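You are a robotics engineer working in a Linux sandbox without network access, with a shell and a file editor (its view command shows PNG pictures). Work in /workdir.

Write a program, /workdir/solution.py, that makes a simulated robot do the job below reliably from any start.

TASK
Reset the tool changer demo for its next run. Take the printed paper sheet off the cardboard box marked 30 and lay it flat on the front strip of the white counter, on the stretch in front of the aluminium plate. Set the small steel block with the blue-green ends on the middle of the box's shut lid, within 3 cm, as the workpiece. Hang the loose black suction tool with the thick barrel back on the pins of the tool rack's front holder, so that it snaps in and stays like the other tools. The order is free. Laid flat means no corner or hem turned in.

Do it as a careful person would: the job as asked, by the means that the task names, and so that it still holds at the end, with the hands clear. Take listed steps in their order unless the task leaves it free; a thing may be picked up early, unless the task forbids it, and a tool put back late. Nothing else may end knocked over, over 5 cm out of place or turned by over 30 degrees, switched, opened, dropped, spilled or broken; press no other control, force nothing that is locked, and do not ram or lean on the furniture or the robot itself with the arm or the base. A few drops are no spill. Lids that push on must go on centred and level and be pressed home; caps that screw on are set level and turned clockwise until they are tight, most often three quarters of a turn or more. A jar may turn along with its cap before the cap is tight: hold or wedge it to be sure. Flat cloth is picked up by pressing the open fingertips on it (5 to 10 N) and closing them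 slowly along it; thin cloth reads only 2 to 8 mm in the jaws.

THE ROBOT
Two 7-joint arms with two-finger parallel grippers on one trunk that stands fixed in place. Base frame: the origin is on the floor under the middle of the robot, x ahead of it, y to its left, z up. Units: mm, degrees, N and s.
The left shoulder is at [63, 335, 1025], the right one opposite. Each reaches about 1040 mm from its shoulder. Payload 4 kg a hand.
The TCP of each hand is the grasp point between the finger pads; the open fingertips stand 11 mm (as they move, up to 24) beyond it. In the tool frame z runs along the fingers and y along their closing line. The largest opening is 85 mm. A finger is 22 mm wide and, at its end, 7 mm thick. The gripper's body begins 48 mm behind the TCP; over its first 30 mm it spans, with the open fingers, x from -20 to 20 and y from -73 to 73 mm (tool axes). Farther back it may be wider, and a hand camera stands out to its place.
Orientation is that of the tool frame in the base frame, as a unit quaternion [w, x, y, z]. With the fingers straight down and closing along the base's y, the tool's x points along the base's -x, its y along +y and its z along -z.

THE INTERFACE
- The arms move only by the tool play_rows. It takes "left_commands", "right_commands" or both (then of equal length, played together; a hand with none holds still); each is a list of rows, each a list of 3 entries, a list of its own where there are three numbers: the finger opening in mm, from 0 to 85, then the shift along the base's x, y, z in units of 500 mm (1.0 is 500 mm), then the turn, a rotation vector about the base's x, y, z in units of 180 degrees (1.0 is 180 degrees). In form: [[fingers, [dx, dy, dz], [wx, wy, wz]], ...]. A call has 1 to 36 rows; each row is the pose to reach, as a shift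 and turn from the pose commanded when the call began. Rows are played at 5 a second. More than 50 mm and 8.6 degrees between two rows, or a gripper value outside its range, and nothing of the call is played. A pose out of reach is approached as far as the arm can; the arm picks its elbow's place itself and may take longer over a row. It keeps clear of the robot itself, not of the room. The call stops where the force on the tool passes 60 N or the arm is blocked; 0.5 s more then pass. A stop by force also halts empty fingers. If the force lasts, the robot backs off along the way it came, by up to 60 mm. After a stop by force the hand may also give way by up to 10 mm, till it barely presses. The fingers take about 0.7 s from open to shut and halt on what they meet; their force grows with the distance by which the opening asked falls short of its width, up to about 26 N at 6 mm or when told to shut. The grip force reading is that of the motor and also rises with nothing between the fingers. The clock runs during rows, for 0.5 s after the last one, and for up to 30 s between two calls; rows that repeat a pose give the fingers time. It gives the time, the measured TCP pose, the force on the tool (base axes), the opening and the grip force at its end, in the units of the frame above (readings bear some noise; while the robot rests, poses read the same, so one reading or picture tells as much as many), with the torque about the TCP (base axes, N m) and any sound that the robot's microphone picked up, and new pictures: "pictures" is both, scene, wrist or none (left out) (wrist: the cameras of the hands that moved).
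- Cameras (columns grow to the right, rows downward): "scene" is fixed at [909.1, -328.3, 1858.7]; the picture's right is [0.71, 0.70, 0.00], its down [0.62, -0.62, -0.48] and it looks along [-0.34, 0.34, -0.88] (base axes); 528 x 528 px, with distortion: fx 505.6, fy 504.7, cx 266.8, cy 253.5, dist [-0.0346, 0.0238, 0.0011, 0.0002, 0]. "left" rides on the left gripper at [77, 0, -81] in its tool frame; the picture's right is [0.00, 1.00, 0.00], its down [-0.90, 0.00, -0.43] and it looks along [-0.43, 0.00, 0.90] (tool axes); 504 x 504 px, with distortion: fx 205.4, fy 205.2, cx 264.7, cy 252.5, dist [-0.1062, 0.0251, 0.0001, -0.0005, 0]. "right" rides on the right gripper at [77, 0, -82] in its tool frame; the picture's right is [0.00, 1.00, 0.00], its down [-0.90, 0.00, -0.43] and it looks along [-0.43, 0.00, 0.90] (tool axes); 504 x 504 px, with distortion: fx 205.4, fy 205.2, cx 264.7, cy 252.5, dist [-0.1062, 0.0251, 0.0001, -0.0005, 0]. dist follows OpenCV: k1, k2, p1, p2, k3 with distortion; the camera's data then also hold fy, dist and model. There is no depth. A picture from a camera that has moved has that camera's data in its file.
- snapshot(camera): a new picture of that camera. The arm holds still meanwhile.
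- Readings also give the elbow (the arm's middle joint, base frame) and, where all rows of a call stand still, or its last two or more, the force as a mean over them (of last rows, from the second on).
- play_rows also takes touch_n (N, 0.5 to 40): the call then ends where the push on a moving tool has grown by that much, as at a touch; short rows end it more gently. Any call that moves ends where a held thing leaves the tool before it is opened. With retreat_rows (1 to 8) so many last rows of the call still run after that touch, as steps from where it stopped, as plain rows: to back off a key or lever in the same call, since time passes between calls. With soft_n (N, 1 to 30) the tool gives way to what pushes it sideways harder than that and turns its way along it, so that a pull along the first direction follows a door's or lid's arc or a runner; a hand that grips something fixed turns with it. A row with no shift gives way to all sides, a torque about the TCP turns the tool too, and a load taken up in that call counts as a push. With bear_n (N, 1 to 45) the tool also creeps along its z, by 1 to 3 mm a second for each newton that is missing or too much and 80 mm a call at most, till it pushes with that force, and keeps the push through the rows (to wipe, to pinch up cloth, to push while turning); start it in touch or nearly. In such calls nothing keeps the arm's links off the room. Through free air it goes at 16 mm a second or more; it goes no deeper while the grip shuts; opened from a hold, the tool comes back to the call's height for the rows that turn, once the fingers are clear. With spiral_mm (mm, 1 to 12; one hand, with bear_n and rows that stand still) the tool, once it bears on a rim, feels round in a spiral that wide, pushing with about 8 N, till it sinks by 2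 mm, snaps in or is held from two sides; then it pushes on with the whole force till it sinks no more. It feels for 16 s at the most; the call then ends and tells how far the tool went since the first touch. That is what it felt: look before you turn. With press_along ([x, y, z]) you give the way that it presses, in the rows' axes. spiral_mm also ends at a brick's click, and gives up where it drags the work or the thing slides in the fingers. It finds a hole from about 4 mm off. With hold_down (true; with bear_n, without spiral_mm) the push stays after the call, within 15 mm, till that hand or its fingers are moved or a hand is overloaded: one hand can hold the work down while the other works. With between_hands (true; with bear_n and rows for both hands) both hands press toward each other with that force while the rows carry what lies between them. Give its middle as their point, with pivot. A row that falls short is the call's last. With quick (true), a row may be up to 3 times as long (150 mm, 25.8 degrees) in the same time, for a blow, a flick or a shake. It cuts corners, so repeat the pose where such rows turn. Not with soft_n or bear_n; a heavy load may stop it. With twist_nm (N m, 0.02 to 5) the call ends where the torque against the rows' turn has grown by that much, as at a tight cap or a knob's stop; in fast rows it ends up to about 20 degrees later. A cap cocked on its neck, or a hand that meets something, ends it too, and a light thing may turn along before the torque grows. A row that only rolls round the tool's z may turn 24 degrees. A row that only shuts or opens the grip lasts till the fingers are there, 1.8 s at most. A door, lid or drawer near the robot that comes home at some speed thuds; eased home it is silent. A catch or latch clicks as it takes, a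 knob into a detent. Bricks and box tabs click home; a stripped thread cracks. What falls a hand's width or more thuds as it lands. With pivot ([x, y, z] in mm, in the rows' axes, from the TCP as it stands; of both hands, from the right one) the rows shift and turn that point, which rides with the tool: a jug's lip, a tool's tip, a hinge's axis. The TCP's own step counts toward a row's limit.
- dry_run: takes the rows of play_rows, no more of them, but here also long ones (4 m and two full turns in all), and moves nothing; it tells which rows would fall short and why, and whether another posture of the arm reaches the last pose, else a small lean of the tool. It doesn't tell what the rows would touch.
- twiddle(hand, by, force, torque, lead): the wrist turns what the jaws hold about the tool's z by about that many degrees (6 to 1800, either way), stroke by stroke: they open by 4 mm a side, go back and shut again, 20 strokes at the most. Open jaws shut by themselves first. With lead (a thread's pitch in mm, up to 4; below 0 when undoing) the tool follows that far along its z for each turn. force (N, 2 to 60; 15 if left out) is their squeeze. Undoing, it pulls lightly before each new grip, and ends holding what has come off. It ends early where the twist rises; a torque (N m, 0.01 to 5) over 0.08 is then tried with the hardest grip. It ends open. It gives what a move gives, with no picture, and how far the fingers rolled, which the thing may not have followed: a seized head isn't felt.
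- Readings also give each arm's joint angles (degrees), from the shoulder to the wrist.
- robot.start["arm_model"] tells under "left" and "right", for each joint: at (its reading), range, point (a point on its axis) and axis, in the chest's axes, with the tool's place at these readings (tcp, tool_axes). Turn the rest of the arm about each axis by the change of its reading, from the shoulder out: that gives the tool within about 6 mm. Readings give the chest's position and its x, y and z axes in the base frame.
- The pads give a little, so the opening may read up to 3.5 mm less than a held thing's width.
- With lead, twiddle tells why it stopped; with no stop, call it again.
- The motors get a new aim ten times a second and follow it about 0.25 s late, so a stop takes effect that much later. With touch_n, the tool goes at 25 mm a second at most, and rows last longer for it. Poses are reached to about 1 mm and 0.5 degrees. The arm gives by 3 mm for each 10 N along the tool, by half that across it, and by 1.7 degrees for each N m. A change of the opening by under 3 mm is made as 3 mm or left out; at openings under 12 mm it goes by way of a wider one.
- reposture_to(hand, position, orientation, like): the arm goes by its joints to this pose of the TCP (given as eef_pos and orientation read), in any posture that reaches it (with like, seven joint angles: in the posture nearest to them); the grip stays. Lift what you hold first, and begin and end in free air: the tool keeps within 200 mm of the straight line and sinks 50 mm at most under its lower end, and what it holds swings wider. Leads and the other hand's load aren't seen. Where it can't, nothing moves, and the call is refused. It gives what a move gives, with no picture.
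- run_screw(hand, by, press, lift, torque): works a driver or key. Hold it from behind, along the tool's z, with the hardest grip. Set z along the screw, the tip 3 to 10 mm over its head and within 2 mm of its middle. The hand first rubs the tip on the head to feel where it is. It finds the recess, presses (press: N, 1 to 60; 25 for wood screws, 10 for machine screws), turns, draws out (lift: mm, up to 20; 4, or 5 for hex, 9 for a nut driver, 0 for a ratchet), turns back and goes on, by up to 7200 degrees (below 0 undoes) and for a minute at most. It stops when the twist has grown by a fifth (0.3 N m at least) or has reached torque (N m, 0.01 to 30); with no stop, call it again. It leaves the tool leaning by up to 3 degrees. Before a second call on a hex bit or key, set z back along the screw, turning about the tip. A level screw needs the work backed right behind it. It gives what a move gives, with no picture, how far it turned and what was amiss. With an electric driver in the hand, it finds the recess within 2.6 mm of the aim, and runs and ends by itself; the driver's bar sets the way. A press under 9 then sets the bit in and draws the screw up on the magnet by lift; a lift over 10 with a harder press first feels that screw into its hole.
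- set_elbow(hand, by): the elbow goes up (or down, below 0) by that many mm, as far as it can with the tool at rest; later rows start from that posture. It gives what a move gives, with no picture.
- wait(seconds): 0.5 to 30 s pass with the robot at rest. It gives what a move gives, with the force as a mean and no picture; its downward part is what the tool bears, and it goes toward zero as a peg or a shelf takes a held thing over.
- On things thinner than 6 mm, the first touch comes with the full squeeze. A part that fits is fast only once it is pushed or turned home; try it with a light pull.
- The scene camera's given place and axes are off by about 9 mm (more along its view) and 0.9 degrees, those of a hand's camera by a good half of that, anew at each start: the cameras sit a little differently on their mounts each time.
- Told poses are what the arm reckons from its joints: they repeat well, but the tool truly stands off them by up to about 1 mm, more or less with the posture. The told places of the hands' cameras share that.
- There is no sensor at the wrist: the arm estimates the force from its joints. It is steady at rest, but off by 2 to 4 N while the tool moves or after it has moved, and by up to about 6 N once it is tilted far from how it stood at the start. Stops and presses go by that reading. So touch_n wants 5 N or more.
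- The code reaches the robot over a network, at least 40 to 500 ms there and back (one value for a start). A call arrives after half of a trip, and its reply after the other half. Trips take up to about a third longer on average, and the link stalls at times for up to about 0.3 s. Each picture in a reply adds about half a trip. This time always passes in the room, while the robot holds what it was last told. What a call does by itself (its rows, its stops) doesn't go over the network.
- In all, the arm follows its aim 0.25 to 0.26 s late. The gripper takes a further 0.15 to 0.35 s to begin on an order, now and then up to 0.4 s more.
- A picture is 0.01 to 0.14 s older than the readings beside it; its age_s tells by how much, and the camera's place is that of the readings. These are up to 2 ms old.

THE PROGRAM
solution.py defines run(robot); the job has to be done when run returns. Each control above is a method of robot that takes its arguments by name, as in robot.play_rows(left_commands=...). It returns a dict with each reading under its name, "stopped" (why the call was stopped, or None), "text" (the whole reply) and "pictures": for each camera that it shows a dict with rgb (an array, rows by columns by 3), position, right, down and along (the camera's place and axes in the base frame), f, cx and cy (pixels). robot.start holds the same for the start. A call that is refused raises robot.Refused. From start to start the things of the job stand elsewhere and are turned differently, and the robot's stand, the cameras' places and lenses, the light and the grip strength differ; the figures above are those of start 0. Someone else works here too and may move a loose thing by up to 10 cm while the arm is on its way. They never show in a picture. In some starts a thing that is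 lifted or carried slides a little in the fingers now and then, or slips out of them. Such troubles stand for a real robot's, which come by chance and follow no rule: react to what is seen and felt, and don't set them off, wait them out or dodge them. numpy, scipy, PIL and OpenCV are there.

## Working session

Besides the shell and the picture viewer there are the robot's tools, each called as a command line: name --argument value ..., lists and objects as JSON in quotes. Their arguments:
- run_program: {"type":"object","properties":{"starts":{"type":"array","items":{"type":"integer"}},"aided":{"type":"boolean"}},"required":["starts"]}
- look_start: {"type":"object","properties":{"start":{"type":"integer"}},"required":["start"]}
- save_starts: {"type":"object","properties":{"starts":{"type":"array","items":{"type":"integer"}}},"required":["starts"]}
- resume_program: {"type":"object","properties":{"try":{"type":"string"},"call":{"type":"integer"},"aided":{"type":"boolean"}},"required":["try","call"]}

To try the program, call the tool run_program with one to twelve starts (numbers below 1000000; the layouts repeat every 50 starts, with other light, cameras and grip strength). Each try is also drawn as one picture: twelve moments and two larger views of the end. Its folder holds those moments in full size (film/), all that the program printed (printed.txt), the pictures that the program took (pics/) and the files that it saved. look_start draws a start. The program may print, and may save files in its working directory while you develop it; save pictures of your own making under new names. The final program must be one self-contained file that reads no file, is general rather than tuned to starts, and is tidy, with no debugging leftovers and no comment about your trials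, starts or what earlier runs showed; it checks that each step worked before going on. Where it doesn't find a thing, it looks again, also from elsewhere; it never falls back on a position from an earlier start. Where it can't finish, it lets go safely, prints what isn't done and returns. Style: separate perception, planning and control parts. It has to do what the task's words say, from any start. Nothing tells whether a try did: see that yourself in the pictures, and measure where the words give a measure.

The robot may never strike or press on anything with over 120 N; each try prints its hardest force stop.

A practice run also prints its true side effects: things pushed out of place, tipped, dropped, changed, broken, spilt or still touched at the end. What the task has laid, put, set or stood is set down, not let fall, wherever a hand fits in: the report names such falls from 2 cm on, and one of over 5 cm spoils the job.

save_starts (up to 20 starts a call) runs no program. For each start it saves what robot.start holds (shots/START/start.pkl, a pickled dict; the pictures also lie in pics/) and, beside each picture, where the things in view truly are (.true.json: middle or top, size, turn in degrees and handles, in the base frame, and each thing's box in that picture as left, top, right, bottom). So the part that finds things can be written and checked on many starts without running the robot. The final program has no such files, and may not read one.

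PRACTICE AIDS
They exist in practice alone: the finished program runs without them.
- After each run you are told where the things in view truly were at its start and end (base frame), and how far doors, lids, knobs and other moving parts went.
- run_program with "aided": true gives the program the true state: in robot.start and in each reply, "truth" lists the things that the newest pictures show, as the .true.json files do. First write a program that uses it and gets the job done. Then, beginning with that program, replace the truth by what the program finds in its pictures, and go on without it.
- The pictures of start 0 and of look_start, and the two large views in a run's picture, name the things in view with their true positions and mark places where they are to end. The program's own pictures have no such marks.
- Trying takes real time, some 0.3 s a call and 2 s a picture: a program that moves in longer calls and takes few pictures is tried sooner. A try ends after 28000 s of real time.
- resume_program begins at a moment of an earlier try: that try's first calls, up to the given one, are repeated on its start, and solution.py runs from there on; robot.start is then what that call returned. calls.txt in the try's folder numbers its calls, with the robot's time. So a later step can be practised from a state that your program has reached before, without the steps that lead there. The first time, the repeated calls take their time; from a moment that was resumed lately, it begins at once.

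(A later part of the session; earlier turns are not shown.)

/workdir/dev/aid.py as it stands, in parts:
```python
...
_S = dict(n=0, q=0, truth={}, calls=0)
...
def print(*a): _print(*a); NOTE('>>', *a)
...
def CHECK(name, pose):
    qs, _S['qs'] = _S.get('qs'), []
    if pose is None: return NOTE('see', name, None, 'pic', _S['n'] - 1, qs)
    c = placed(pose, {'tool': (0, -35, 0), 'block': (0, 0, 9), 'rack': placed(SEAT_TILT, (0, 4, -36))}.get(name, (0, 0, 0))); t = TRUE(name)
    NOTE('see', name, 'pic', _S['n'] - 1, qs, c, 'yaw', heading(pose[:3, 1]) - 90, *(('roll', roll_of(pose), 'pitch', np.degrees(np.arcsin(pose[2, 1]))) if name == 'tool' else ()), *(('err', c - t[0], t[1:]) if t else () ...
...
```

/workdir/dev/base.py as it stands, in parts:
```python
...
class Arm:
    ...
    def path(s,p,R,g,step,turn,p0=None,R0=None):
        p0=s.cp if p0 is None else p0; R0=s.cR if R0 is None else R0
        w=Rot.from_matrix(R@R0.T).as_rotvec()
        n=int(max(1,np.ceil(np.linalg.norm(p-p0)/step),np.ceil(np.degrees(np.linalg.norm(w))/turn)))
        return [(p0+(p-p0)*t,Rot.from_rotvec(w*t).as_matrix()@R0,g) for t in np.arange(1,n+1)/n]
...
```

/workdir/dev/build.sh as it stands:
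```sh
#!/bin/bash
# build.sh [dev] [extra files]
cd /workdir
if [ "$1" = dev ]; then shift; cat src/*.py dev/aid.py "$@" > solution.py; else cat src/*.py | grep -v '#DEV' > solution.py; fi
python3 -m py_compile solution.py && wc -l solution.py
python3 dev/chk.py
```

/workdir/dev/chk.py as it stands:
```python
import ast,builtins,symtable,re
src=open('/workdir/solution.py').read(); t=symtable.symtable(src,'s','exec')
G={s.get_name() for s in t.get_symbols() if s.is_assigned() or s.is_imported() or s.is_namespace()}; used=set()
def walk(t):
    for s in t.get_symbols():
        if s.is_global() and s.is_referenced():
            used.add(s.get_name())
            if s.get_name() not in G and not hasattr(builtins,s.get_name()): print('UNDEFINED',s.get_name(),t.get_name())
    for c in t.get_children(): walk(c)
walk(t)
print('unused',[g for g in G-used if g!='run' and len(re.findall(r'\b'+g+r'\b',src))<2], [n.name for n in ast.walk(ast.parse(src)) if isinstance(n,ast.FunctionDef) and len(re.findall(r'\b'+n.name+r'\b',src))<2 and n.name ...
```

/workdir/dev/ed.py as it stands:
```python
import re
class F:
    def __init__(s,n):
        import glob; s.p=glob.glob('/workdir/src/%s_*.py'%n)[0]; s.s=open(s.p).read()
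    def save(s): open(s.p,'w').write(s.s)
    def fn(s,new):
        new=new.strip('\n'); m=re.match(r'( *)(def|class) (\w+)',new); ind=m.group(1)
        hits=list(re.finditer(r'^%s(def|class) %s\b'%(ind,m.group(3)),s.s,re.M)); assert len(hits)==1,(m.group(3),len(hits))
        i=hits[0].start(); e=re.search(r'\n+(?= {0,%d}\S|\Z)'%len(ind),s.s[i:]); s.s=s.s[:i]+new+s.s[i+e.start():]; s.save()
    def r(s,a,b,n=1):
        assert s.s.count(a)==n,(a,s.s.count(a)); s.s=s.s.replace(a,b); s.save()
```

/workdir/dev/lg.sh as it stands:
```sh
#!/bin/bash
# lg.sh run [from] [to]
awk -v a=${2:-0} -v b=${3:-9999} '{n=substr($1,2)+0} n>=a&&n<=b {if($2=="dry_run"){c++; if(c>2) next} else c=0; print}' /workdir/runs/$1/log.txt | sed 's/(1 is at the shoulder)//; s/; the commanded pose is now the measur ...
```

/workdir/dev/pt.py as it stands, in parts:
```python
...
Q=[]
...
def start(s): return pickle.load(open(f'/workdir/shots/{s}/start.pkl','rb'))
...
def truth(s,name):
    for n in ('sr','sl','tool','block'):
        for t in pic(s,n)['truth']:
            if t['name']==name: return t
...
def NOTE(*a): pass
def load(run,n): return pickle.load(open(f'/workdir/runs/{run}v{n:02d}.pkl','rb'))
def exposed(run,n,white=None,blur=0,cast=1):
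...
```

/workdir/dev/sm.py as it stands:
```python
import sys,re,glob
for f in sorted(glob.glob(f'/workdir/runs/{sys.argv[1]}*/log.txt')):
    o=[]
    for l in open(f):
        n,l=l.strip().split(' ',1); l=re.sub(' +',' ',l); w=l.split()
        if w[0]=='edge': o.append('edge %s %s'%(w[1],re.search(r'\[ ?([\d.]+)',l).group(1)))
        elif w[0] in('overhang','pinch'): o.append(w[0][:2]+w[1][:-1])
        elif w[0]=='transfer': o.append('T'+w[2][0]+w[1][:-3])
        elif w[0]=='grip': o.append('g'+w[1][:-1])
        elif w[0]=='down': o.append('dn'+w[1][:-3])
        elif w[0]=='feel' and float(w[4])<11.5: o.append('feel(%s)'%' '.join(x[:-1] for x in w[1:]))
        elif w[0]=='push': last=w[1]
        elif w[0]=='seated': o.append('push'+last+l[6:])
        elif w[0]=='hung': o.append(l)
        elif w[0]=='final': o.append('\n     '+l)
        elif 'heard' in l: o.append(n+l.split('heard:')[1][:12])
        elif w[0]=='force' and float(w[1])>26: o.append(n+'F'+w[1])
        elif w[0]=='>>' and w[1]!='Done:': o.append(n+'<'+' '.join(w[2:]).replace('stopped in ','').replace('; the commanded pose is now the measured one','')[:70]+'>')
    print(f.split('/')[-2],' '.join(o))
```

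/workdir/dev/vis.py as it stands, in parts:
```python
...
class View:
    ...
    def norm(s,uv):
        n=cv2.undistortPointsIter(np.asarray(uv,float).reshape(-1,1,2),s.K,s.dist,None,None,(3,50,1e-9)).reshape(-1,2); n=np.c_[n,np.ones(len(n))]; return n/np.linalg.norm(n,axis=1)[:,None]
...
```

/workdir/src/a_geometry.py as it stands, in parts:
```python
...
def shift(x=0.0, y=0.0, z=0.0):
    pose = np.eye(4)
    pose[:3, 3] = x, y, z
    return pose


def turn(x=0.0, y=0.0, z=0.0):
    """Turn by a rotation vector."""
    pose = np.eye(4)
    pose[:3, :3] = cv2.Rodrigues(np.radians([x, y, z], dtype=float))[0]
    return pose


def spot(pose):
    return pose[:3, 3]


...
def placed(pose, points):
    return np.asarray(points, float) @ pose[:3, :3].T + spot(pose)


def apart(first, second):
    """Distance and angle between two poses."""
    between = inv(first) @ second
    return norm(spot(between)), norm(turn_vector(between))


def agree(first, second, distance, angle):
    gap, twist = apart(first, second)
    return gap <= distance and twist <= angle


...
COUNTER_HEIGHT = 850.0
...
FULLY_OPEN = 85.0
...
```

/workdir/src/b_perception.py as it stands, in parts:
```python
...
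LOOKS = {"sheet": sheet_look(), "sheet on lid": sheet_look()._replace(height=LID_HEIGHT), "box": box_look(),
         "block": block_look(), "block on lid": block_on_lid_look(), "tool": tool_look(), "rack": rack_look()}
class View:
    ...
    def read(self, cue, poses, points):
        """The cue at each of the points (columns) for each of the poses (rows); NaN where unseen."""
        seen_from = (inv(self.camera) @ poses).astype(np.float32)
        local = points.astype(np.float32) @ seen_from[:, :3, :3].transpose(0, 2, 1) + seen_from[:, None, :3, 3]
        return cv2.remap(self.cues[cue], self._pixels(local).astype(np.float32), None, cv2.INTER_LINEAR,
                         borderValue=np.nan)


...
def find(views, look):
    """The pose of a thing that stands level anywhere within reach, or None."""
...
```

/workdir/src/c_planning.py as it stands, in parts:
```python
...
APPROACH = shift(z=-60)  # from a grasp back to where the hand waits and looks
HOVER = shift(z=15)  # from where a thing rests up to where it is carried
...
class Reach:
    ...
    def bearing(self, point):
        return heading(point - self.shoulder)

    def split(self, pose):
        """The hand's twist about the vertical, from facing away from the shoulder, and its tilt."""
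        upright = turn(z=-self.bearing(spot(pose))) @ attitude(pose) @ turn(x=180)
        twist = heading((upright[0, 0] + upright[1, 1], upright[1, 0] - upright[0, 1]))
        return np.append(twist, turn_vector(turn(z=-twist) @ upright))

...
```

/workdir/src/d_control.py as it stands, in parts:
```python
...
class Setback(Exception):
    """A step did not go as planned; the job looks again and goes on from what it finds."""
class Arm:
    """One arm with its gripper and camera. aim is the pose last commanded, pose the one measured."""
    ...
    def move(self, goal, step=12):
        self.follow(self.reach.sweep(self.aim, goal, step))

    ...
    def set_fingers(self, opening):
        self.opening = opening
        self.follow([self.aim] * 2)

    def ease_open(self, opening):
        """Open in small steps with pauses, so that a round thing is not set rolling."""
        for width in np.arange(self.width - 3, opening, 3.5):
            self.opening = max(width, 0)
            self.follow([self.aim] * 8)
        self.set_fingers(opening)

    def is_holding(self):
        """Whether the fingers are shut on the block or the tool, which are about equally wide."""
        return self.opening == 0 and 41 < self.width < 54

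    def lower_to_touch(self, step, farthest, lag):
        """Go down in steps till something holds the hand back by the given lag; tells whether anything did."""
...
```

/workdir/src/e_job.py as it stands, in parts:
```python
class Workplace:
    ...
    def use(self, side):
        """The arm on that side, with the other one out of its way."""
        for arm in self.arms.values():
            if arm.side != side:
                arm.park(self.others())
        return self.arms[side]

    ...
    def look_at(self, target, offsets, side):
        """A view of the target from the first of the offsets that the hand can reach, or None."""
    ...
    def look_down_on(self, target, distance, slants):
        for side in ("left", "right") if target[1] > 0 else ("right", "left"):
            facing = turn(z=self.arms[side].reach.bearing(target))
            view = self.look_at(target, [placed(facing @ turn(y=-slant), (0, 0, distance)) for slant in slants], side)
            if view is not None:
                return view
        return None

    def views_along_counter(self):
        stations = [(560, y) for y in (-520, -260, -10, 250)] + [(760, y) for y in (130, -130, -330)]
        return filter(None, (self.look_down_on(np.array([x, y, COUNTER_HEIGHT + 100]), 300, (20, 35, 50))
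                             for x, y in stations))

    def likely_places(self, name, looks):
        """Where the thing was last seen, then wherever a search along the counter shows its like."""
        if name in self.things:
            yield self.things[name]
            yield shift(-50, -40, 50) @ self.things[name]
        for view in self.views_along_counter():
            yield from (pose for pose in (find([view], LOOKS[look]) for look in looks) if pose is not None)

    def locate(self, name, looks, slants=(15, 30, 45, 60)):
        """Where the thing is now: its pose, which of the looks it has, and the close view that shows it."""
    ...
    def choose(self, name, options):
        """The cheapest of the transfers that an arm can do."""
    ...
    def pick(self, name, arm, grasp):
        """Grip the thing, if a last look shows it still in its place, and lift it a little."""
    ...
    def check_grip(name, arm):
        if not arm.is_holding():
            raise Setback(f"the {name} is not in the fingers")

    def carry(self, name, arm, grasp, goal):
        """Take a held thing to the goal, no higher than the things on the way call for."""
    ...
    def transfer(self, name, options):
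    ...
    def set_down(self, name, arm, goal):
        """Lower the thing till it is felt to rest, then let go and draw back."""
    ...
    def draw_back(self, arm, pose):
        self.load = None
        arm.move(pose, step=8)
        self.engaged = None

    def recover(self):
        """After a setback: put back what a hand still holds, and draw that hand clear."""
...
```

```bash
cd /workdir; cat > dev/e6.py <<'E'
import sys; sys.path.insert(0,'/workdir/dev')
from ed import F
f=F('e')
f.fn('''    def look_down_on(self, target, distance, slants, nearer_hand=True):
        for side in ("left", "right") if (target[1] > 0) == nearer_hand else ("right", "left"):
            facing = turn(z=self.arms[side].reach.bearing(target))
            view = self.look_at(target, [placed(facing @ turn(y=-slant), (0, 0, distance)) for slant in slants], side)
            if view is not None:
                return view
        return None
''')
f.fn('''    def likely_places(self, name, looks):
        """Where the thing was last seen, then wherever a search along the counter shows its like."""
        if name in self.things:
            yield self.things[name]
            yield shift(-50, -40, 50) @ self.things[name]
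        for view in self.views_along_counter():
            yield from (pose for pose in (find([view], LOOKS[look]) for look in looks) if pose is not None)
''')
f.fn('''    def locate(self, name, looks, slants=(15, 30, 45, 60)):
        """Where the thing is now: its pose, which of the looks it has, and the close view that shows it."""
        for guess in self.likely_places(name, looks):
            for view in filter(None, (self.look_down_on(spot(guess), 230, slants, nearer) for nearer in (True, False))):
                for look in looks:
                    pose = find([view], LOOKS[look])
                    if pose is not None and apart(pose, guess)[0] < 150:
                        self.things[name] = pose
                        CHECK(name, pose)  #DEV
                        return pose, look, view
        raise Setback(f"the {name} is nowhere to be seen")
''')
f.fn('''    def transfer(self, name, options):
        option = self.choose(name, options)
        NOTE(option)  #DEV
        arm = self.use(option.side)
        self.pick(name, arm, option.grasp)
        self.carry(name, arm, option.grasp, HOVER @ option.goal)
        self.check_grip(name, arm)
        self.set_down(name, arm, option.grasp)
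''')
f.fn('''    def set_down(self, name, arm, grasp):
        """Lower the thing till it is felt to rest, then let go and draw back."""
        if not arm.lower_to_touch(step=2, farthest=arm.aim[2, 3] - COUNTER_HEIGHT, lag=2.8):
            raise Setback(f"there is nothing under the {name} to set it on")
        self.things[name] = arm.pose @ inv(grasp)
        NOTE('down', self.things[name][2, 3])  #DEV
        arm.ease_open(min(arm.width + 17, FULLY_OPEN))
        self.draw_back(arm, arm.aim @ APPROACH)
''')
f.fn('''    def recover(self):
        """After a setback: put back what a hand still holds, or else set it down, and draw that hand clear."""
        arm = self.engaged
        if self.load:
            name, grasp, origin = self.load
            with suppress(Setback):
                arm.set_fingers(arm.opening)
                if arm.is_holding() and not agree(arm.aim, origin @ grasp, 20, 5):
                    self.carry(name, arm, grasp, HOVER @ origin)
            arm.set_fingers(arm.opening)
            if arm.is_holding():
                self.set_down(name, arm, grasp)
        if self.engaged:
            self.engaged = self.load = None
            arm.move(shift(z=15) @ arm.aim @ APPROACH)
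''')
f.r('for attempts in (12, 6):','for attempts in (14, 7):')
f=F('d')
f.r('''            NOTE('lag', self.aim[2, 3], self.pose[2, 3] - self.aim[2, 3], self.force[2])  #DEV
''','')
f.r('''        self.force = reply[f"{self.side}_contact_force"]  #DEV
''','')
E
python3 dev/e6.py
cat > dev/mkfault.py <<'E'
import sys,pickle
F={}
for a in sys.argv[1:]:
    s,*fs=a.split(':'); f=round(pickle.load(open(f'/workdir/shots/{s}/start.pkl','rb'))['pictures']['left']['f'],3)
    F[f]={(x.split(',')[0],int(x.split(',')[1])):float(x.split(',')[2]) for x in fs}
open('/workdir/dev/fault.py','w').write('''
_F = %r
_N = {}
_follow = Arm.follow
def _f(self, path):
    ctx = _S.get('ctx')
    if ctx:
        _N[ctx] = _N.get(ctx, 0) + 1; frac = _S['F'].get((ctx, _N[ctx]))
        if frac is not None:
            _S['ctx'] = None; _follow(self, path[:max(1, int(len(path) * frac))]); NOTE('>>', 'FAULT', ctx, spot(self.aim))
            if ctx == 'sheet': self.set_fingers(8); self.move(self.aim @ shift(z=-30), step=30)
            else: self.set_fingers(self.width + 9)
            self.opening = 0
            raise Setback('injected')
    _follow(self, path)
Arm.follow = _f
def _wrap(cls, fn, ctx):
    old = getattr(cls, fn)
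    def g(self, *a):
        _S['ctx'] = ctx or a[0]
        try: return old(self, *a)
        finally: _S['ctx'] = None
    setattr(cls, fn, g)
_wrap(Workplace, 'carry', None); _wrap(SheetStep, 'lay_down', 'sheet')
_run0 = _run
def _run(robot):
    _S['F'] = _F.get(round(robot.start['pictures']['left']['f'], 3), {}); NOTE('faults', _S['F']); _run0(robot)
'''%F)
E
python3 dev/mkfault.py 1000:sheet,2,0.3:tool,1,0.5 1001:sheet,2,0.6:block,1,0.85 1002:sheet,2,1:tool,2,0.5 1003:block,1,0.7:tool,2,1; dev/build.sh dev dev/fault.py
```

```text
1389 solution.py
unused [] []
```

run_program --starts '[1000,1001,1002,1003]' --aided true

```text
start 1000: the program ran to its end; ended at 813 s after 452 calls; force stops 0; side effects: none; picture: runs/029_start1000/film.png
truly, at the start (base frame, mm): printed paper sheet middle [795.0, 145.0, 918.0], its own corners [[741.0, 228.0, 918.0], [742.0, 63.0, 920.0], [849.0, 63.0, 918.0], [848.0, 228.0, 919.0]], 100% lying open; counter front strip top [555.0, 170.0, 850.0], turned -90.0 degrees; small sample block middle [452.0, 1.0, 859.0], turned -173.0 degrees; box top top [796.0, 145.0, 918.0], turned -90.0 degrees; front tool holder middle [823.0, -40.0, 1028.0], turned 87.0 degrees
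truly, at the end (base frame, mm): printed paper sheet middle [566.0, 101.0, 850.0], its own corners [[512.0, 183.0, 850.0], [513.0, 18.0, 852.0], [620.0, 18.0, 850.0], [619.0, 183.0, 851.0]], 100% lying open; counter front strip top [555.0, 170.0, 850.0], turned -90.0 degrees; small sample block middle [796.0, 146.0, 927.0], turned -1.0 degrees; box top top [795.0, 145.0, 918.0], turned -90.0 degrees; front tool holder middle [823.0, -40.0, 1028.0], turned 87.0 degrees; demo flyer middle [535.0, -630.0, 850.0], its own corners [[450.0, -727.0, 850.0], [598.0, -742.0, 850.0], [620.0, -533.0, 850.0], [472.0, -518.0, 850.0]], 100% lying open
truly, parts that move: white cardboard box lid turns from 0 (shut) to 165 (open) degrees: -0 at the start, -0 to -0 on the way, -0 at the end; grey laptop ctrl key slides from 0 (shut) to 2 (open) mm: -0 at the start, -0 to -0 on the way, -0 at the end; grey laptop caps key slides from 0 (shut) to 2 (open) mm: -0 at the start, -0 to -0 on the way, -0 at the end; dark laptop right key slides from 0 (shut) to 2 (open) mm: -0 at the start, -0 to -0 on the way, -0 at the end; dark laptop down key slides from 0 (shut) to 2 (open) mm: -0 at the start, -0 to -0 on the way, -0 at the end; dark laptop end key slides from 0 (shut) to 2 (open) mm: -0 at the start, -0 to -0 on the way, -0 at the end; dark laptop up key slides from 0 (shut) to 2 (open) mm: -0 at the start, -0 to -0 on the way, -0 at the end; dark laptop left key slides from 0 (shut) to 2 (open) mm: -0 at the start, -0 to -0 on the way, -0 at the end
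Setback: the block is not in the fingers.
Setback: injected.
Setback: injected.
Done: the sheet is laid flat on the counter's front strip
Done: the block is set on the middle of the box's lid
Done: the suction tool is snapped onto the rack's front holder

start 1001: the program ran to its end; ended at 554 s after 327 calls; force stops 0; side effects: none; picture: runs/029_start1001/film.png
truly, at the start (base frame, mm): printed paper sheet middle [795.0, 145.0, 918.0], its own corners [[741.0, 227.0, 918.0], [742.0, 63.0, 920.0], [849.0, 63.0, 918.0], [848.0, 228.0, 919.0]], 100% lying open; counter front strip top [555.0, 170.0, 850.0], turned -90.0 degrees; small sample block middle [675.0, 3.0, 859.0], turned 76.0 degrees; box top top [796.0, 145.0, 918.0], turned -90.0 degrees; front tool holder middle [823.0, -40.0, 1028.0], turned 87.0 degrees
truly, at the end (base frame, mm): printed paper sheet middle [568.0, 101.0, 850.0], its own corners [[515.0, 184.0, 850.0], [514.0, 19.0, 852.0], [621.0, 18.0, 850.0], [622.0, 183.0, 851.0]], 100% lying open; counter front strip top [555.0, 170.0, 850.0], turned -90.0 degrees; small sample block middle [795.0, 146.0, 927.0], turned 15.0 degrees; box top top [795.0, 145.0, 918.0], turned -90.0 degrees; front tool holder middle [823.0, -40.0, 1028.0], turned 87.0 degrees; demo flyer middle [535.0, -630.0, 850.0], its own corners [[450.0, -727.0, 850.0], [597.0, -742.0, 850.0], [619.0, -533.0, 850.0], [472.0, -518.0, 850.0]], 100% lying open
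truly, parts that move: white cardboard box lid turns from 0 (shut) to 165 (open) degrees: -0 at the start, -0 to -0 on the way, -0 at the end; grey laptop ctrl key slides from 0 (shut) to 2 (open) mm: -0 at the start, -0 to -0 on the way, -0 at the end; grey laptop shift key slides from 0 (shut) to 2 (open) mm: -0 at the start, -0 to -0 on the way, -0 at the end; grey laptop caps key slides from 0 (shut) to 2 (open) mm: -0 at the start, -0 to -0 on the way, -0 at the end; dark laptop right key slides from 0 (shut) to 2 (open) mm: -0 at the start, -0 to -0 on the way, -0 at the end; dark laptop down key slides from 0 (shut) to 2 (open) mm: -0 at the start, -0 to -0 on the way, -0 at the end; dark laptop end key slides from 0 (shut) to 2 (open) mm: -0 at the start, -0 to -0 on the way, -0 at the end; dark laptop up key slides from 0 (shut) to 2 (open) mm: -0 at the start, -0 to -0 on the way, -0 at the end
Setback: the block is not in the fingers.
Setback: injected.
Setback: stopped in row 3 (left hand): the held thing left the tool; the commanded pose is now the measured one.
Setback: injected.
Setback: the tool is no longer where it was.
Setback: the tool is no longer where it was.
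Done: the sheet is laid flat on the counter's front strip
Done: the block is set on the middle of the box's lid
Done: the suction tool is snapped onto the rack's front holder

start 1002: the program ran to its end; ended at 859 s after 451 calls; force stops 0; side effects: none; picture: runs/029_start1002/film.png
truly, at the start (base frame, mm): printed paper sheet middle [845.0, 95.0, 918.0], its own corners [[791.0, 177.0, 918.0], [792.0, 13.0, 920.0], [899.0, 13.0, 918.0], [898.0, 178.0, 919.0]], 100% lying open; counter front strip top [605.0, 120.0, 850.0], turned -90.0 degrees; small sample block middle [659.0, -365.0, 859.0], turned -138.0 degrees; box top top [846.0, 95.0, 918.0], turned -90.0 degrees; front tool holder middle [873.0, -90.0, 1028.0], turned 87.0 degrees
truly, at the end (base frame, mm): printed paper sheet middle [617.0, 51.0, 851.0], its own corners [[563.0, 133.0, 852.0], [565.0, -31.0, 854.0], [672.0, -31.0, 850.0], [670.0, 134.0, 851.0]], 100% lying open; counter front strip top [605.0, 120.0, 850.0], turned -90.0 degrees; small sample block middle [845.0, 95.0, 927.0], turned -180.0 degrees; box top top [845.0, 95.0, 918.0], turned -90.0 degrees; front tool holder middle [873.0, -90.0, 1028.0], turned 87.0 degrees; suction tool middle [608.0, -249.0, 874.0], turned 99.0 degrees
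truly, parts that move: white cardboard box lid turns from 0 (shut) to 165 (open) degrees: -0 at the start, -0 to -0 on the way, -0 at the end; grey laptop ctrl key slides from 0 (shut) to 2 (open) mm: -0 at the start, -0 to -0 on the way, -0 at the end; grey laptop caps key slides from 0 (shut) to 2 (open) mm: -0 at the start, -0 to -0 on the way, -0 at the end; dark laptop right key slides from 0 (shut) to 2 (open) mm: -0 at the start, -0 to -0 on the way, -0 at the end; dark laptop down key slides from 0 (shut) to 2 (open) mm: -0 at the start, -0 to -0 on the way, -0 at the end; dark laptop end key slides from 0 (shut) to 2 (open) mm: -0 at the start, -0 to -0 on the way, -0 at the end; dark laptop up key slides from 0 (shut) to 2 (open) mm: -0 at the start, -0 to -0 on the way, -0 at the end; dark laptop left key slides from 0 (shut) to 2 (open) mm: -0 at the start, -0 to -0 on the way, -0 at the end
Setback: the block is no longer where it was.
Setback: injected.
Setback: injected.
Setback: the tool is no longer where it was.
Setback: the tool is no longer where it was.
Setback: the tool is no longer where it was.
Setback: the tool is no longer where it was.
Setback: the tool is no longer where it was.
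Setback: the tool is no longer where it was.
Setback: the tool is no longer where it was.
Setback: the tool is no longer where it was.
Setback: the tool is no longer where it was.
Setback: the tool is no longer where it was.
Setback: the tool is no longer where it was.
Setback: the tool is no longer where it was.
Setback: the tool is no longer where it was.
Setback: the tool is no longer where it was.
Setback: the tool is no longer where it was.
Setback: the tool is no longer where it was.
Setback: the tool is no longer where it was.
Setback: the tool is no longer where it was.
Done: the sheet is laid flat on the counter's front strip
Done: the block is set on the middle of the box's lid
Not done: the suction tool is snapped onto the rack's front holder

start 1003: the program ran to its end; ended at 496 s after 326 calls; force stops 0; side effects: none; picture: runs/029_start1003/film.png
truly, at the start (base frame, mm): printed paper sheet middle [795.0, 95.0, 918.0], its own corners [[741.0, 177.0, 918.0], [742.0, 13.0, 920.0], [849.0, 13.0, 918.0], [848.0, 178.0, 919.0]], 100% lying open; counter front strip top [555.0, 120.0, 850.0], turned -90.0 degrees; small sample block middle [471.0, -351.0, 859.0], turned -14.0 degrees; box top top [796.0, 95.0, 918.0], turned -90.0 degrees; front tool holder middle [823.0, -90.0, 1028.0], turned 87.0 degrees
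truly, at the end (base frame, mm): printed paper sheet middle [565.0, 49.0, 850.0], its own corners [[513.0, 132.0, 850.0], [511.0, -33.0, 852.0], [618.0, -34.0, 850.0], [620.0, 131.0, 851.0]], 100% lying open; counter front strip top [555.0, 120.0, 850.0], turned -90.0 degrees; small sample block middle [796.0, 96.0, 927.0], turned 90.0 degrees; box top top [796.0, 95.0, 918.0], turned -90.0 degrees; front tool holder middle [823.0, -90.0, 1028.0], turned 87.0 degrees; demo flyer middle [535.0, -680.0, 850.0], its own corners [[450.0, -777.0, 850.0], [597.0, -792.0, 850.0], [619.0, -583.0, 850.0], [472.0, -568.0, 850.0]], 100% lying open
truly, parts that move: white cardboard box lid turns from 0 (shut) to 165 (open) degrees: -0 at the start, -0 to -0 on the way, -0 at the end; grey laptop ctrl key slides from 0 (shut) to 2 (open) mm: -0 at the start, -0 to -0 on the way, -0 at the end; grey laptop caps key slides from 0 (shut) to 2 (open) mm: -0 at the start, -0 to -0 on the way, -0 at the end; dark laptop right key slides from 0 (shut) to 2 (open) mm: -0 at the start, -0 to -0 on the way, -0 at the end; dark laptop down key slides from 0 (shut) to 2 (open) mm: -0 at the start, -0 to -0 on the way, -0 at the end; dark laptop end key slides from 0 (shut) to 2 (open) mm: -0 at the start, -0 to -0 on the way, -0 at the end; dark laptop up key slides from 0 (shut) to 2 (open) mm: -0 at the start, -0 to -0 on the way, -0 at the end; dark laptop left key slides from 0 (shut) to 2 (open) mm: -0 at the start, -0 to -0 on the way, -0 at the end
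Setback: stopped in row 8 (left hand): the held thing left the tool; the commanded pose is now the measured one.
Setback: injected.
Setback: the tool is no longer where it was.
Done: the sheet is laid flat on the counter's front strip
Done: the block is set on the middle of the box's lid
Done: the suction tool is snapped onto the rack's front holder
```

```bash
cd /workdir; python3 dev/sm.py 029 | sed 's/hung \[[^]]*\]//g; s/the held thing left the tool/SLIP/g; s/the tool is no longer where it was/TNL/g' | cut -c1-560; grep -A16 'FAULT tool' runs/029_start1002/log.txt | cut -c1-150| sed 's/  */ /g'; grep 'there tool' runs/029_start1002/log.txt | cut -d' ' -f4- | tr '\n' ';'
```

```text
029_start1000 edge 0.83 418.9 Tl113 g0.0 [41]<the block is not in the fingers.> ov-2.0 ov32.9 pi1.3 Tl7 g46.7 [106]<block [674.8 136.9 891.7]> [107]<injected.> Tl7 g47.2 dn918 Tr-9 g48.0 dn875 g46.7 [191]<tool [ 813.8 -108.4 1079.9]> [192] thud [192]<injected.> Tr339 g47.7 dn877 Tr282 g47.7 dn877 Tr215 g47.7 dn876 Tr151 g47.7 dn877 Tr84 g47.7 dn878 Tr16 g47.7 dn877 g46.7 feel( -0.9 1.0 9.3) [421] snap push12 [-0.8 1.1 1.7 -0.5 0.5 0.4]   
     final [11. 1. 0.] 852.00 1.00 [1. 1. 9.] 0 [ -2. -52. -2.] 45
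029_start1001 edge 0.91 420.5 Tl122 g0.0 [41]<the block is not in the fingers.> Tl118 g46.4 [58]<block [578.8 -42.7 889.5]> [59]<injected.> [62]<row 3 (left hand): SLIP.> ov-2.0 ov31.0 pi1.6 Tr20 g46.8 dn918 Tr-9 g48.0 dn875 g47.2 [205]<tool [ 813.6 -108.1 1081.2]> [206] thud [206]<injected.> Tr9 [236]<TNL.> Tr26 [246]<TNL.> Tr25 g47.2 dn877 g47.2 feel( 0.5 0.1 9.9) [298] snap push12 [-0.2 -0.3 0.8 0.3 1.2 1.4]   
     final [13. 1. 0.] 852.00 1.00 [0. 1. 9.] 0 [ -2. -52. -2.] 45
029_start1002 edge 0.91 471. ov-2.0 ov27.7 pi1.3 Tr22 [88]<the block is no longer where it was.> Tr22 g46.8 [108]<block [703.2 94.5 891. ]> [109]<injected.> Tl12 g46.8 dn918 Tr-5 g47.2 dn874 g46.8 [197]<tool [ 864.5 -157.8 1081.6]> [198] thud [198]<injected.> Tr353 [237]<TNL.> Tr354 [247]<TNL.> Tr352 [257]<TNL.> Tr353 [267]<TNL.> Tr352 [277]<TNL.> Tr352 [287]<TNL.> Tr354 [297]<TNL.> Tr352 [307]<TNL.> Tr353 [317]<TNL.> Tr351 [327]<TNL.> Tr352 [337]<TNL.> Tr354 [347]<TNL.> Tr353 [367]<TNL.> Tr353 [377]<TNL.> Tr352 g47.2 dn875 Tr216 [419]<TNL.> Tr216 [429]<
     final [12. 1. 1.] 854.00 1.00 [0. 0. 9.] 0 [-265. -159. -154.] 124
029_start1003 edge 0.91 418.4 ov-2.0 ov31.8 pi1.5 Tl32 g50.1 [114]<row 8 (left hand): SLIP.> Tl32 g50.1 dn917 Tr-9 g48.0 dn876 g46.8 [220]<tool [ 813.6 -157.9 1080.1]> [221] thud [221]<injected.> Tr38 [244]<TNL.> Tr39 g48.3 dn876 g46.8 feel( 0.9 -0.6 9.7) [297] snap push18 [-0.6 0.4 2.1 -0.3 0.4 1.1]   
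     final [10. -1. 0.] 852.00 1.00 [0. 1. 9.] 0 [ -2. -52. -2.] 45
[197] >> FAULT tool [ 864.5 -157.8 1081.6]
[198] play_rows heard: thud
[198] >> Setback: injected.
[230] see tool pic 37 [0.44, 0.53, 0.64, 0.51, 0.49, 0.55, 0.79] [ 863.3 -310. 874. ] yaw -189.11 roll -0.00 pitch 0.00 err [1.3 1. 0. ] (-97.0, 17
[233] see tool pic 38 [0.68] [ 862.1 -311.5 875.7] yaw -186.72 roll -179.93 pitch -0.90 err [ 0.1 -0.5 1.7] (-97.0, 179)
[234] transfer 353.20 right [ -9.4 -52. -13.4 -107.3 -107.3 33.8] [ 602.2 -213.3 874. -9.9 124.8 5.1]
[237] there tool 0.69 5.88 3.23
[237] >> Setback: the tool is no longer where it was.
[240] see tool pic 40 [0.83] [ 863.1 -308.6 874. ] yaw -188.29 roll -0.00 pitch 0.00 err [1.1 2.4 0. ] (-97.0, 179)
[243] see tool pic 41 [0.65] [ 862.2 -311.5 875.6] yaw -186.91 roll -179.62 pitch -0.73 err [ 0.2 -0.5 1.6] (-97.0, 179)
[244] transfer 354.15 right [ -9.3 -52. -13.5 -107.5 -107.5 33.5] [ 602.2 -213.3 874. -9.9 125.1 5.1]
[247] there tool 0.70 5.16 3.32
[247] >> Setback: the tool is no longer where it was.
[250] see tool pic 43 [0.83] [ 863. -308.3 874. ] yaw -189.08 roll -0.00 pitch 0.00 err [1. 2.7 0. ] (-97.0, 179)
[253] see tool pic 44 [0.66] [ 862.2 -311.7 875.3] yaw -186.55 roll 179.89 pitch -0.42 err [ 0.2 -0.7 1.3] (-97.0, 179)
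[254] transfer 352.66 right [ -9.4 -52. -13.4 -107.2 -107.2 33.9] [ 602.2 -213.3 874. -9.8 124.6 5.1]
[257] there tool 0.68 6.15 3.48
0.75 4.28 3.82;0.64 1.86 1.86;0.69 5.88 3.23;0.70 5.16 3.32;0.68 6.15 3.48;0.69 5.65 3.05;0.69 5.79 3.17;0.70 5.58 3.36;0.68 5.41 3.12;0.69 6.06 3.21;0.70 5.40 3.32;0.70 5.40 2.27;0.69 5.83 3.70;0.70 5.53 3.05;0.71 5.14 1.95;0.70 5.16 2.93;0.70 4.85 2.80;0.75 5.53 0.98;0.75 5.02 1.23;0.75 5.15 1.06;0.75 5.32 1.63;
```

```bash
cd /workdir; dev/lg.sh 029_start1000 36 48 | cut -c1-130; cat > dev/t9.py <<'E'
exec(open('/workdir/dev/pt.py').read())
import sys
nm,tn,off=dict(tool=('tool','suction tool',-35),block=('block','small sample block',0))[sys.argv[1]]
T=[];Fa=[]
for r in ('029_start1002/','029_start1000/','028_start1016/','029_start1001/'):
    for n in range(4,len(glob.glob(f'/workdir/runs/{r}v*.pkl')))[:42]:
        v=exposed(r,n)
        if load(r,n)['hand'] is None or load(r,n)['opening']<80: continue
        p=find([v],LOOKS[nm]._replace(threshold=0)); c=placed(p,(0,off,0)); t=v.truth.get(tn)
        (T if t and norm(c-t['centre'])<25 else Fa).append((round(float(Q[-1]),2),r[9:-1],n,int(norm(c-spot(v.camera))),c[:2].astype(int).tolist()))
print(nm,'true near',sorted(x for x in T if x[3]<300)[:5]); print('true far',sorted(x for x in T if x[3]>=300)[:5]); print('false',sorted(Fa)[-9:])
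E
export OMP_NUM_THREADS=1; (python3 dev/t9.py tool > /tmp/a.txt & python3 dev/t9.py block > /tmp/b.txt 2>&1; wait); cat /tmp/a.txt /tmp/b.txt
```

```text
[36] transfer 113.80 left [ 0. 0. 24.5 -0. 0. 0. ] [555.9 -88.8 850. 0. 0. -40.6]
[39] there block 0.71 1.41 2.33
[40] in 0.35 0.36
[41] grip 0.00
[41] >> Setback: the block is not in the fingers.
[47] see block pic 12 [0.87] [466.7 -71.6 859. ] yaw -164.29 err [0.7 1.4 0. ] (-165.0, 0)
tool true near [(0.41, '1001', 35, 159, [866, -237]), (0.44, '1002', 31, 273, [863, -308]), (0.47, '1000', 31, 268, [829, -245]), (0.55, '1016', 44, 294, [662, -214]), (0.57, '1000', 38, 167, [831, -249])]
true far [(0.41, '1001', 13, 382, [718, -195]), (0.41, '1016', 11, 343, [669, -240]), (0.46, '1016', 17, 637, [671, -215]), (0.46, '1016', 25, 637, [671, -215]), (0.46, '1016', 38, 638, [671, -216])]
false [(0.51, '1000', 36, 520, [834, -248]), (0.54, '1016', 22, 493, [673, -216]), (0.55, '1002', 36, 539, [862, -293]), (0.55, '1016', 6, 493, [673, -216]), (0.56, '1016', 33, 491, [666, -215]), (0.57, '1016', 14, 491, [667, -215]), (0.6, '1016', 18, 517, [670, -214]), (0.6, '1016', 26, 516, [671, -213]), (0.61, '1016', 39, 517, [671, -214])]
block true near [(0.66, '1000', 10, 229, [451, 1]), (0.72, '1000', 9, 289, [452, 2]), (0.73, '1001', 6, 279, [677, 2]), (0.74, '1000', 20, 249, [684, 141]), (0.8, '1000', 21, 231, [683, 141])]
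true far [(0.31, '1016', 31, 316, [521, -83]), (0.37, '1016', 19, 413, [522, -83]), (0.38, '1016', 40, 413, [520, -84]), (0.38, '1016', 42, 316, [519, -84]), (0.4, '1016', 27, 413, [523, -82])]
false [(0.48, '1002', 27, 548, [879, 131]), (0.48, '1002', 35, 405, [551, -588]), (0.48, '1016', 14, 385, [450, -535]), (0.48, '1016', 33, 385, [449, -534]), (0.49, '1001', 28, 428, [509, -465]), (0.49, '1016', 6, 385, [450, -534]), (0.49, '1016', 22, 385, [450, -534]), (0.53, '1002', 36, 497, [552, -578]), (0.55, '1001', 24, 373, [590, -529])]
```

```bash
cd /workdir; sed -i "s/round(pickle.load(open(f'\/workdir\/shots\/{s}\/start.pkl','rb'))\['pictures'\]\['left'\]\['f'\],3)/round(sum(pickle.load(open(f'\/workdir\/shots\/{s}\/start.pkl','rb'))['left_eef_pos'][:2]))/; s/round(robot.start\['pictures'\]\['left'\]\['f'\], 3)/round(sum(robot.start['left_eef_pos'][:2]))/" dev/mkfault.py
cat > dev/e6.py <<'E'
import sys; sys.path.insert(0,'/workdir/dev')
from ed import F
f=F('b')
f.r('agree(seen, level, 5, 8)','agree(seen, level, 9, 10)')
f.r('(21, 0, 15), 6, 0.55)','(21, 0, 15), 6, 0.58)')
E
python3 dev/e6.py
python3 dev/mkfault.py 1004:sheet,2,0.3:tool,1,0.5 1005:sheet,2,0.6:block,1,0.85 1007:sheet,2,1:tool,2,0.5:block,1,0.92; head -2 dev/fault.py; dev/build.sh dev dev/fault.py
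```

```text
_F = {502: {('sheet', 2): 0.3, ('tool', 1): 0.5}, 501: {('sheet', 2): 1.0, ('tool', 2): 0.5, ('block', 1): 0.92}}
1389 solution.py
unused [] []
```

run_program --starts '[1004,1005,1007]' --aided true

```text
start 1004: the program ran to its end; ended at 540 s after 301 calls; force stops 0; side effects: none; picture: runs/030_start1004/film.png
truly, at the start (base frame, mm): printed paper sheet middle [845.0, 145.0, 918.0], its own corners [[791.0, 227.0, 918.0], [792.0, 63.0, 920.0], [899.0, 63.0, 918.0], [898.0, 228.0, 919.0]], 100% lying open; counter front strip top [605.0, 170.0, 850.0], turned -90.0 degrees; small sample block middle [534.0, -396.0, 859.0], turned 79.0 degrees; box top top [846.0, 145.0, 918.0], turned -90.0 degrees; front tool holder middle [873.0, -40.0, 1028.0], turned 87.0 degrees
truly, at the end (base frame, mm): printed paper sheet middle [606.0, 104.0, 850.0], its own corners [[553.0, 187.0, 850.0], [551.0, 22.0, 852.0], [658.0, 20.0, 850.0], [660.0, 185.0, 851.0]], 100% lying open; counter front strip top [605.0, 170.0, 850.0], turned -90.0 degrees; small sample block middle [846.0, 146.0, 927.0], turned -90.0 degrees; box top top [845.0, 145.0, 918.0], turned -90.0 degrees; front tool holder middle [873.0, -40.0, 1028.0], turned 87.0 degrees; demo flyer middle [585.0, -630.0, 850.0], its own corners [[500.0, -727.0, 850.0], [647.0, -742.0, 850.0], [669.0, -533.0, 850.0], [522.0, -518.0, 850.0]], 100% lying open
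truly, parts that move: white cardboard box lid turns from 0 (shut) to 165 (open) degrees: -0 at the start, -0 to -0 on the way, -0 at the end; grey laptop ctrl key slides from 0 (shut) to 2 (open) mm: -0 at the start, -0 to -0 on the way, -0 at the end; grey laptop caps key slides from 0 (shut) to 2 (open) mm: -0 at the start, -0 to -0 on the way, -0 at the end; dark laptop right key slides from 0 (shut) to 2 (open) mm: -0 at the start, -0 to -0 on the way, -0 at the end; dark laptop down key slides from 0 (shut) to 2 (open) mm: -0 at the start, -0 to -0 on the way, -0 at the end; dark laptop end key slides from 0 (shut) to 2 (open) mm: -0 at the start, -0 to -0 on the way, -0 at the end; dark laptop up key slides from 0 (shut) to 2 (open) mm: -0 at the start, -0 to -0 on the way, -0 at the end; dark laptop left key slides from 0 (shut) to 2 (open) mm: -0 at the start, -0 to -0 on the way, -0 at the end
Setback: injected.
Setback: stopped in row 9 (left hand): the held thing left the tool; the commanded pose is now the measured one.
Setback: stopped in row 23 (left hand): the held thing left the tool; the commanded pose is now the measured one.
Setback: stopped in row 3 (left hand): the held thing left the tool; the commanded pose is now the measured one.
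Setback: stopped in row 12 (left hand): the held thing left the tool; the commanded pose is now the measured one.
Setback: stopped in row 9 (left hand): the held thing left the tool; the commanded pose is now the measured one.
Setback: injected.
Done: the sheet is laid flat on the counter's front strip
Done: the block is set on the middle of the box's lid
Done: the suction tool is snapped onto the rack's front holder

start 1005: the program ran to its end; ended at 604 s after 332 calls; force stops 0; side effects: none; picture: runs/030_start1005/film.png
truly, at the start (base frame, mm): printed paper sheet middle [795.0, 145.0, 918.0], its own corners [[741.0, 228.0, 918.0], [742.0, 63.0, 920.0], [849.0, 63.0, 918.0], [848.0, 228.0, 919.0]], 100% lying open; counter front strip top [555.0, 170.0, 850.0], turned -90.0 degrees; small sample block middle [454.0, -190.0, 859.0], turned -71.0 degrees; box top top [796.0, 145.0, 918.0], turned -90.0 degrees; front tool holder middle [823.0, -40.0, 1028.0], turned 87.0 degrees
truly, at the end (base frame, mm): printed paper sheet middle [577.0, 96.0, 850.0], its own corners [[532.0, 184.0, 850.0], [516.0, 19.0, 852.0], [623.0, 9.0, 850.0], [638.0, 174.0, 851.0]], 100% lying open; counter front strip top [555.0, 170.0, 850.0], turned -90.0 degrees; small sample block middle [795.0, 145.0, 927.0], turned -1.0 degrees; box top top [795.0, 145.0, 918.0], turned -90.0 degrees; front tool holder middle [823.0, -40.0, 1028.0], turned 87.0 degrees; demo flyer middle [535.0, -630.0, 850.0], its own corners [[450.0, -727.0, 850.0], [598.0, -742.0, 850.0], [620.0, -533.0, 850.0], [472.0, -518.0, 850.0]], 100% lying open
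truly, parts that move: white cardboard box lid turns from 0 (shut) to 165 (open) degrees: -0 at the start, -0 to -0 on the way, -0 at the end; grey laptop ctrl key slides from 0 (shut) to 2 (open) mm: -0 at the start, -0 to -0 on the way, -0 at the end; grey laptop caps key slides from 0 (shut) to 2 (open) mm: -0 at the start, -0 to -0 on the way, -0 at the end; dark laptop right key slides from 0 (shut) to 2 (open) mm: -0 at the start, -0 to -0 on the way, -0 at the end; dark laptop down key slides from 0 (shut) to 2 (open) mm: -0 at the start, -0 to -0 on the way, -0 at the end; dark laptop end key slides from 0 (shut) to 2 (open) mm: -0 at the start, -0 to -0 on the way, -0 at the end; dark laptop up key slides from 0 (shut) to 2 (open) mm: -0 at the start, -0 to -0 on the way, -0 at the end; dark laptop left key slides from 0 (shut) to 2 (open) mm: -0 at the start, -0 to -0 on the way, -0 at the end
Setback: injected.
Setback: stopped in row 10 (left hand): the held thing left the tool; the commanded pose is now the measured one.
Setback: stopped in row 3 (left hand): the held thing left the tool; the commanded pose is now the measured one.
Setback: injected.
Done: the sheet is laid flat on the counter's front strip
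Done: the block is set on the middle of the box's lid
Done: the suction tool is snapped onto the rack's front holder

start 1007: the program ran to its end; ended at 499 s after 286 calls; force stops 0; side effects: none; picture: runs/030_start1007/film.png
truly, at the start (base frame, mm): printed paper sheet middle [745.0, 95.0, 918.0], its own corners [[691.0, 177.0, 918.0], [692.0, 13.0, 920.0], [799.0, 13.0, 918.0], [798.0, 178.0, 919.0]], 100% lying open; counter front strip top [505.0, 120.0, 850.0], turned -90.0 degrees; small sample block middle [562.0, -26.0, 859.0], turned 125.0 degrees; box top top [746.0, 95.0, 918.0], turned -90.0 degrees; front tool holder middle [773.0, -90.0, 1028.0], turned 87.0 degrees
truly, at the end (base frame, mm): printed paper sheet middle [526.0, 48.0, 850.0], its own corners [[473.0, 130.0, 850.0], [472.0, -35.0, 852.0], [579.0, -35.0, 850.0], [580.0, 130.0, 851.0]], 100% lying open; counter front strip top [505.0, 120.0, 850.0], turned -90.0 degrees; small sample block middle [745.0, 95.0, 927.0], turned -180.0 degrees; box top top [745.0, 95.0, 918.0], turned -90.0 degrees; front tool holder middle [773.0, -90.0, 1028.0], turned 87.0 degrees; grey laptop network plug middle [695.0, -477.0, 862.0], turned 1.0 degrees; demo flyer middle [485.0, -680.0, 850.0], its own corners [[400.0, -777.0, 850.0], [547.0, -792.0, 850.0], [569.0, -583.0, 850.0], [422.0, -568.0, 850.0]], 100% lying open; grey laptop ctrl key middle [722.0, -512.0, 873.0], slid to -0.0 (shut 0.0, open 2.0)
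truly, parts that move: white cardboard box lid turns from 0 (shut) to 165 (open) degrees: -0 at the start, -0 to -0 on the way, -0 at the end; grey laptop ctrl key slides from 0 (shut) to 2 (open) mm: -0 at the start, -0 to -0 on the way, -0 at the end; grey laptop caps key slides from 0 (shut) to 2 (open) mm: -0 at the start, -0 to -0 on the way, -0 at the end; grey laptop grave key slides from 0 (shut) to 2 (open) mm: -0 at the start, -0 to -0 on the way, -0 at the end; dark laptop right key slides from 0 (shut) to 2 (open) mm: -0 at the start, -0 to -0 on the way, -0 at the end; dark laptop down key slides from 0 (shut) to 2 (open) mm: -0 at the start, -0 to -0 on the way, -0 at the end; dark laptop end key slides from 0 (shut) to 2 (open) mm: -0 at the start, -0 to -0 on the way, -0 at the end; dark laptop up key slides from 0 (shut) to 2 (open) mm: -0 at the start, -0 to -0 on the way, -0 at the end
Setback: stopped in row 4 (right hand): the held thing left the tool; the commanded pose is now the measured one.
Setback: stopped in row 2 (right hand): the held thing left the tool; the commanded pose is now the measured one.
Setback: injected.
Setback: stopped in row 3 (right hand): the held thing left the tool; the commanded pose is now the measured one.
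Setback: injected.
Setback: injected.
Done: the sheet is laid flat on the counter's front strip
Done: the block is set on the middle of the box's lid
Done: the suction tool is snapped onto the rack's front holder
```

```bash
cd /workdir; python3 dev/sm.py 030 | sed 's/hung \[[^]]*\]//g; s/the held thing left the tool/SLIP/g; s/the tool is no longer where it was/TNL/g' | cut -c1-560
```

```text
030_start1004 edge 0.91 469.9 ov-2.0 ov31.3 pi1.1 [61]<sheet [700. 134.1 955.8]> [63]<injected.> Tl22 g46.9 [102]<row 9 (left hand): SLIP.> Tl17 g46.9 [123]<row 23 (left hand): SLIP.> [126]<row 3 (left hand): SLIP.> Tl12 g46.9 [140]<row 12 (left hand): SLIP.> Tl12 g46.9 [157]<row 9 (left hand): SLIP.> Tl32 g49.9 dn926 Tr1 g48.0 [206]<tool [ 690.4 -206. 897.2]> [207]<injected.> dn888 Tr-5 g47.5 dn877 g46.9 feel( -1.4 0.7 10.2) [272] snap push18 [-0.5 1. 1.3 -0.1 0.4 -0.3]   
     final [1. 4. 0.] 852.00 1.00 [1. 1. 9.] 180 [ -3. -52. -2.] 45
030_start1005 edge 0.86 420.1 ov-2.0 ov31.5 pi1.2 [63]<sheet [521.7 102.1 961.3]> [65]<injected.> Tl7 g46.8 [125]<row 10 (left hand): SLIP.> [128]<row 3 (left hand): SLIP.> Tl12 g46.8 dn918 Tr-8 g48.0 dn873 g46.8 [217]<tool [ 704.1 -109.1 941.7]> [218]<injected.> Tr71 g47.2 dn876 Tr-7 g47.2 dn875 g46.8 feel(2.5 -0.5 -0.6 8.6) [304] snap push18 [-0.8 0.4 1.9 -0.3 0.5 0.1]   
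     final [22. -4. 0.] 852.00 1.00 [0. 0. 9.] 0 [ -3. -52. -2.] 45
030_start1007 edge 0.91 369.7 Tr112 g46.2 [45]<row 4 (right hand): SLIP.> [48]<row 2 (right hand): SLIP.> Tr112 g46.6 [69]<block [ 506.7 -139.1 889.5]> [70]<injected.> [73]<row 3 (right hand): SLIP.> ov-2.0 ov32.5 pi1.5 [107]<sheet [470.5 50.9 961.3]> [109]<injected.> Tl7 g46.6 dn917 Tr-9 g47.4 dn874 g46.6 [199]<tool [ 653.9 -158.6 941.7]> [200]<injected.> Tr-4 g48.1 dn874 g46.6 feel(3.5 -0.4 -0.1 8.3) [257] snap push12 [-0.2 0.4 1.6 -0.4 0.7 0.4]   
     final [21. -2. 0.] 852.00 1.00 [0. 0. 9.] 0 [ -2. -52. -2.] 45
```

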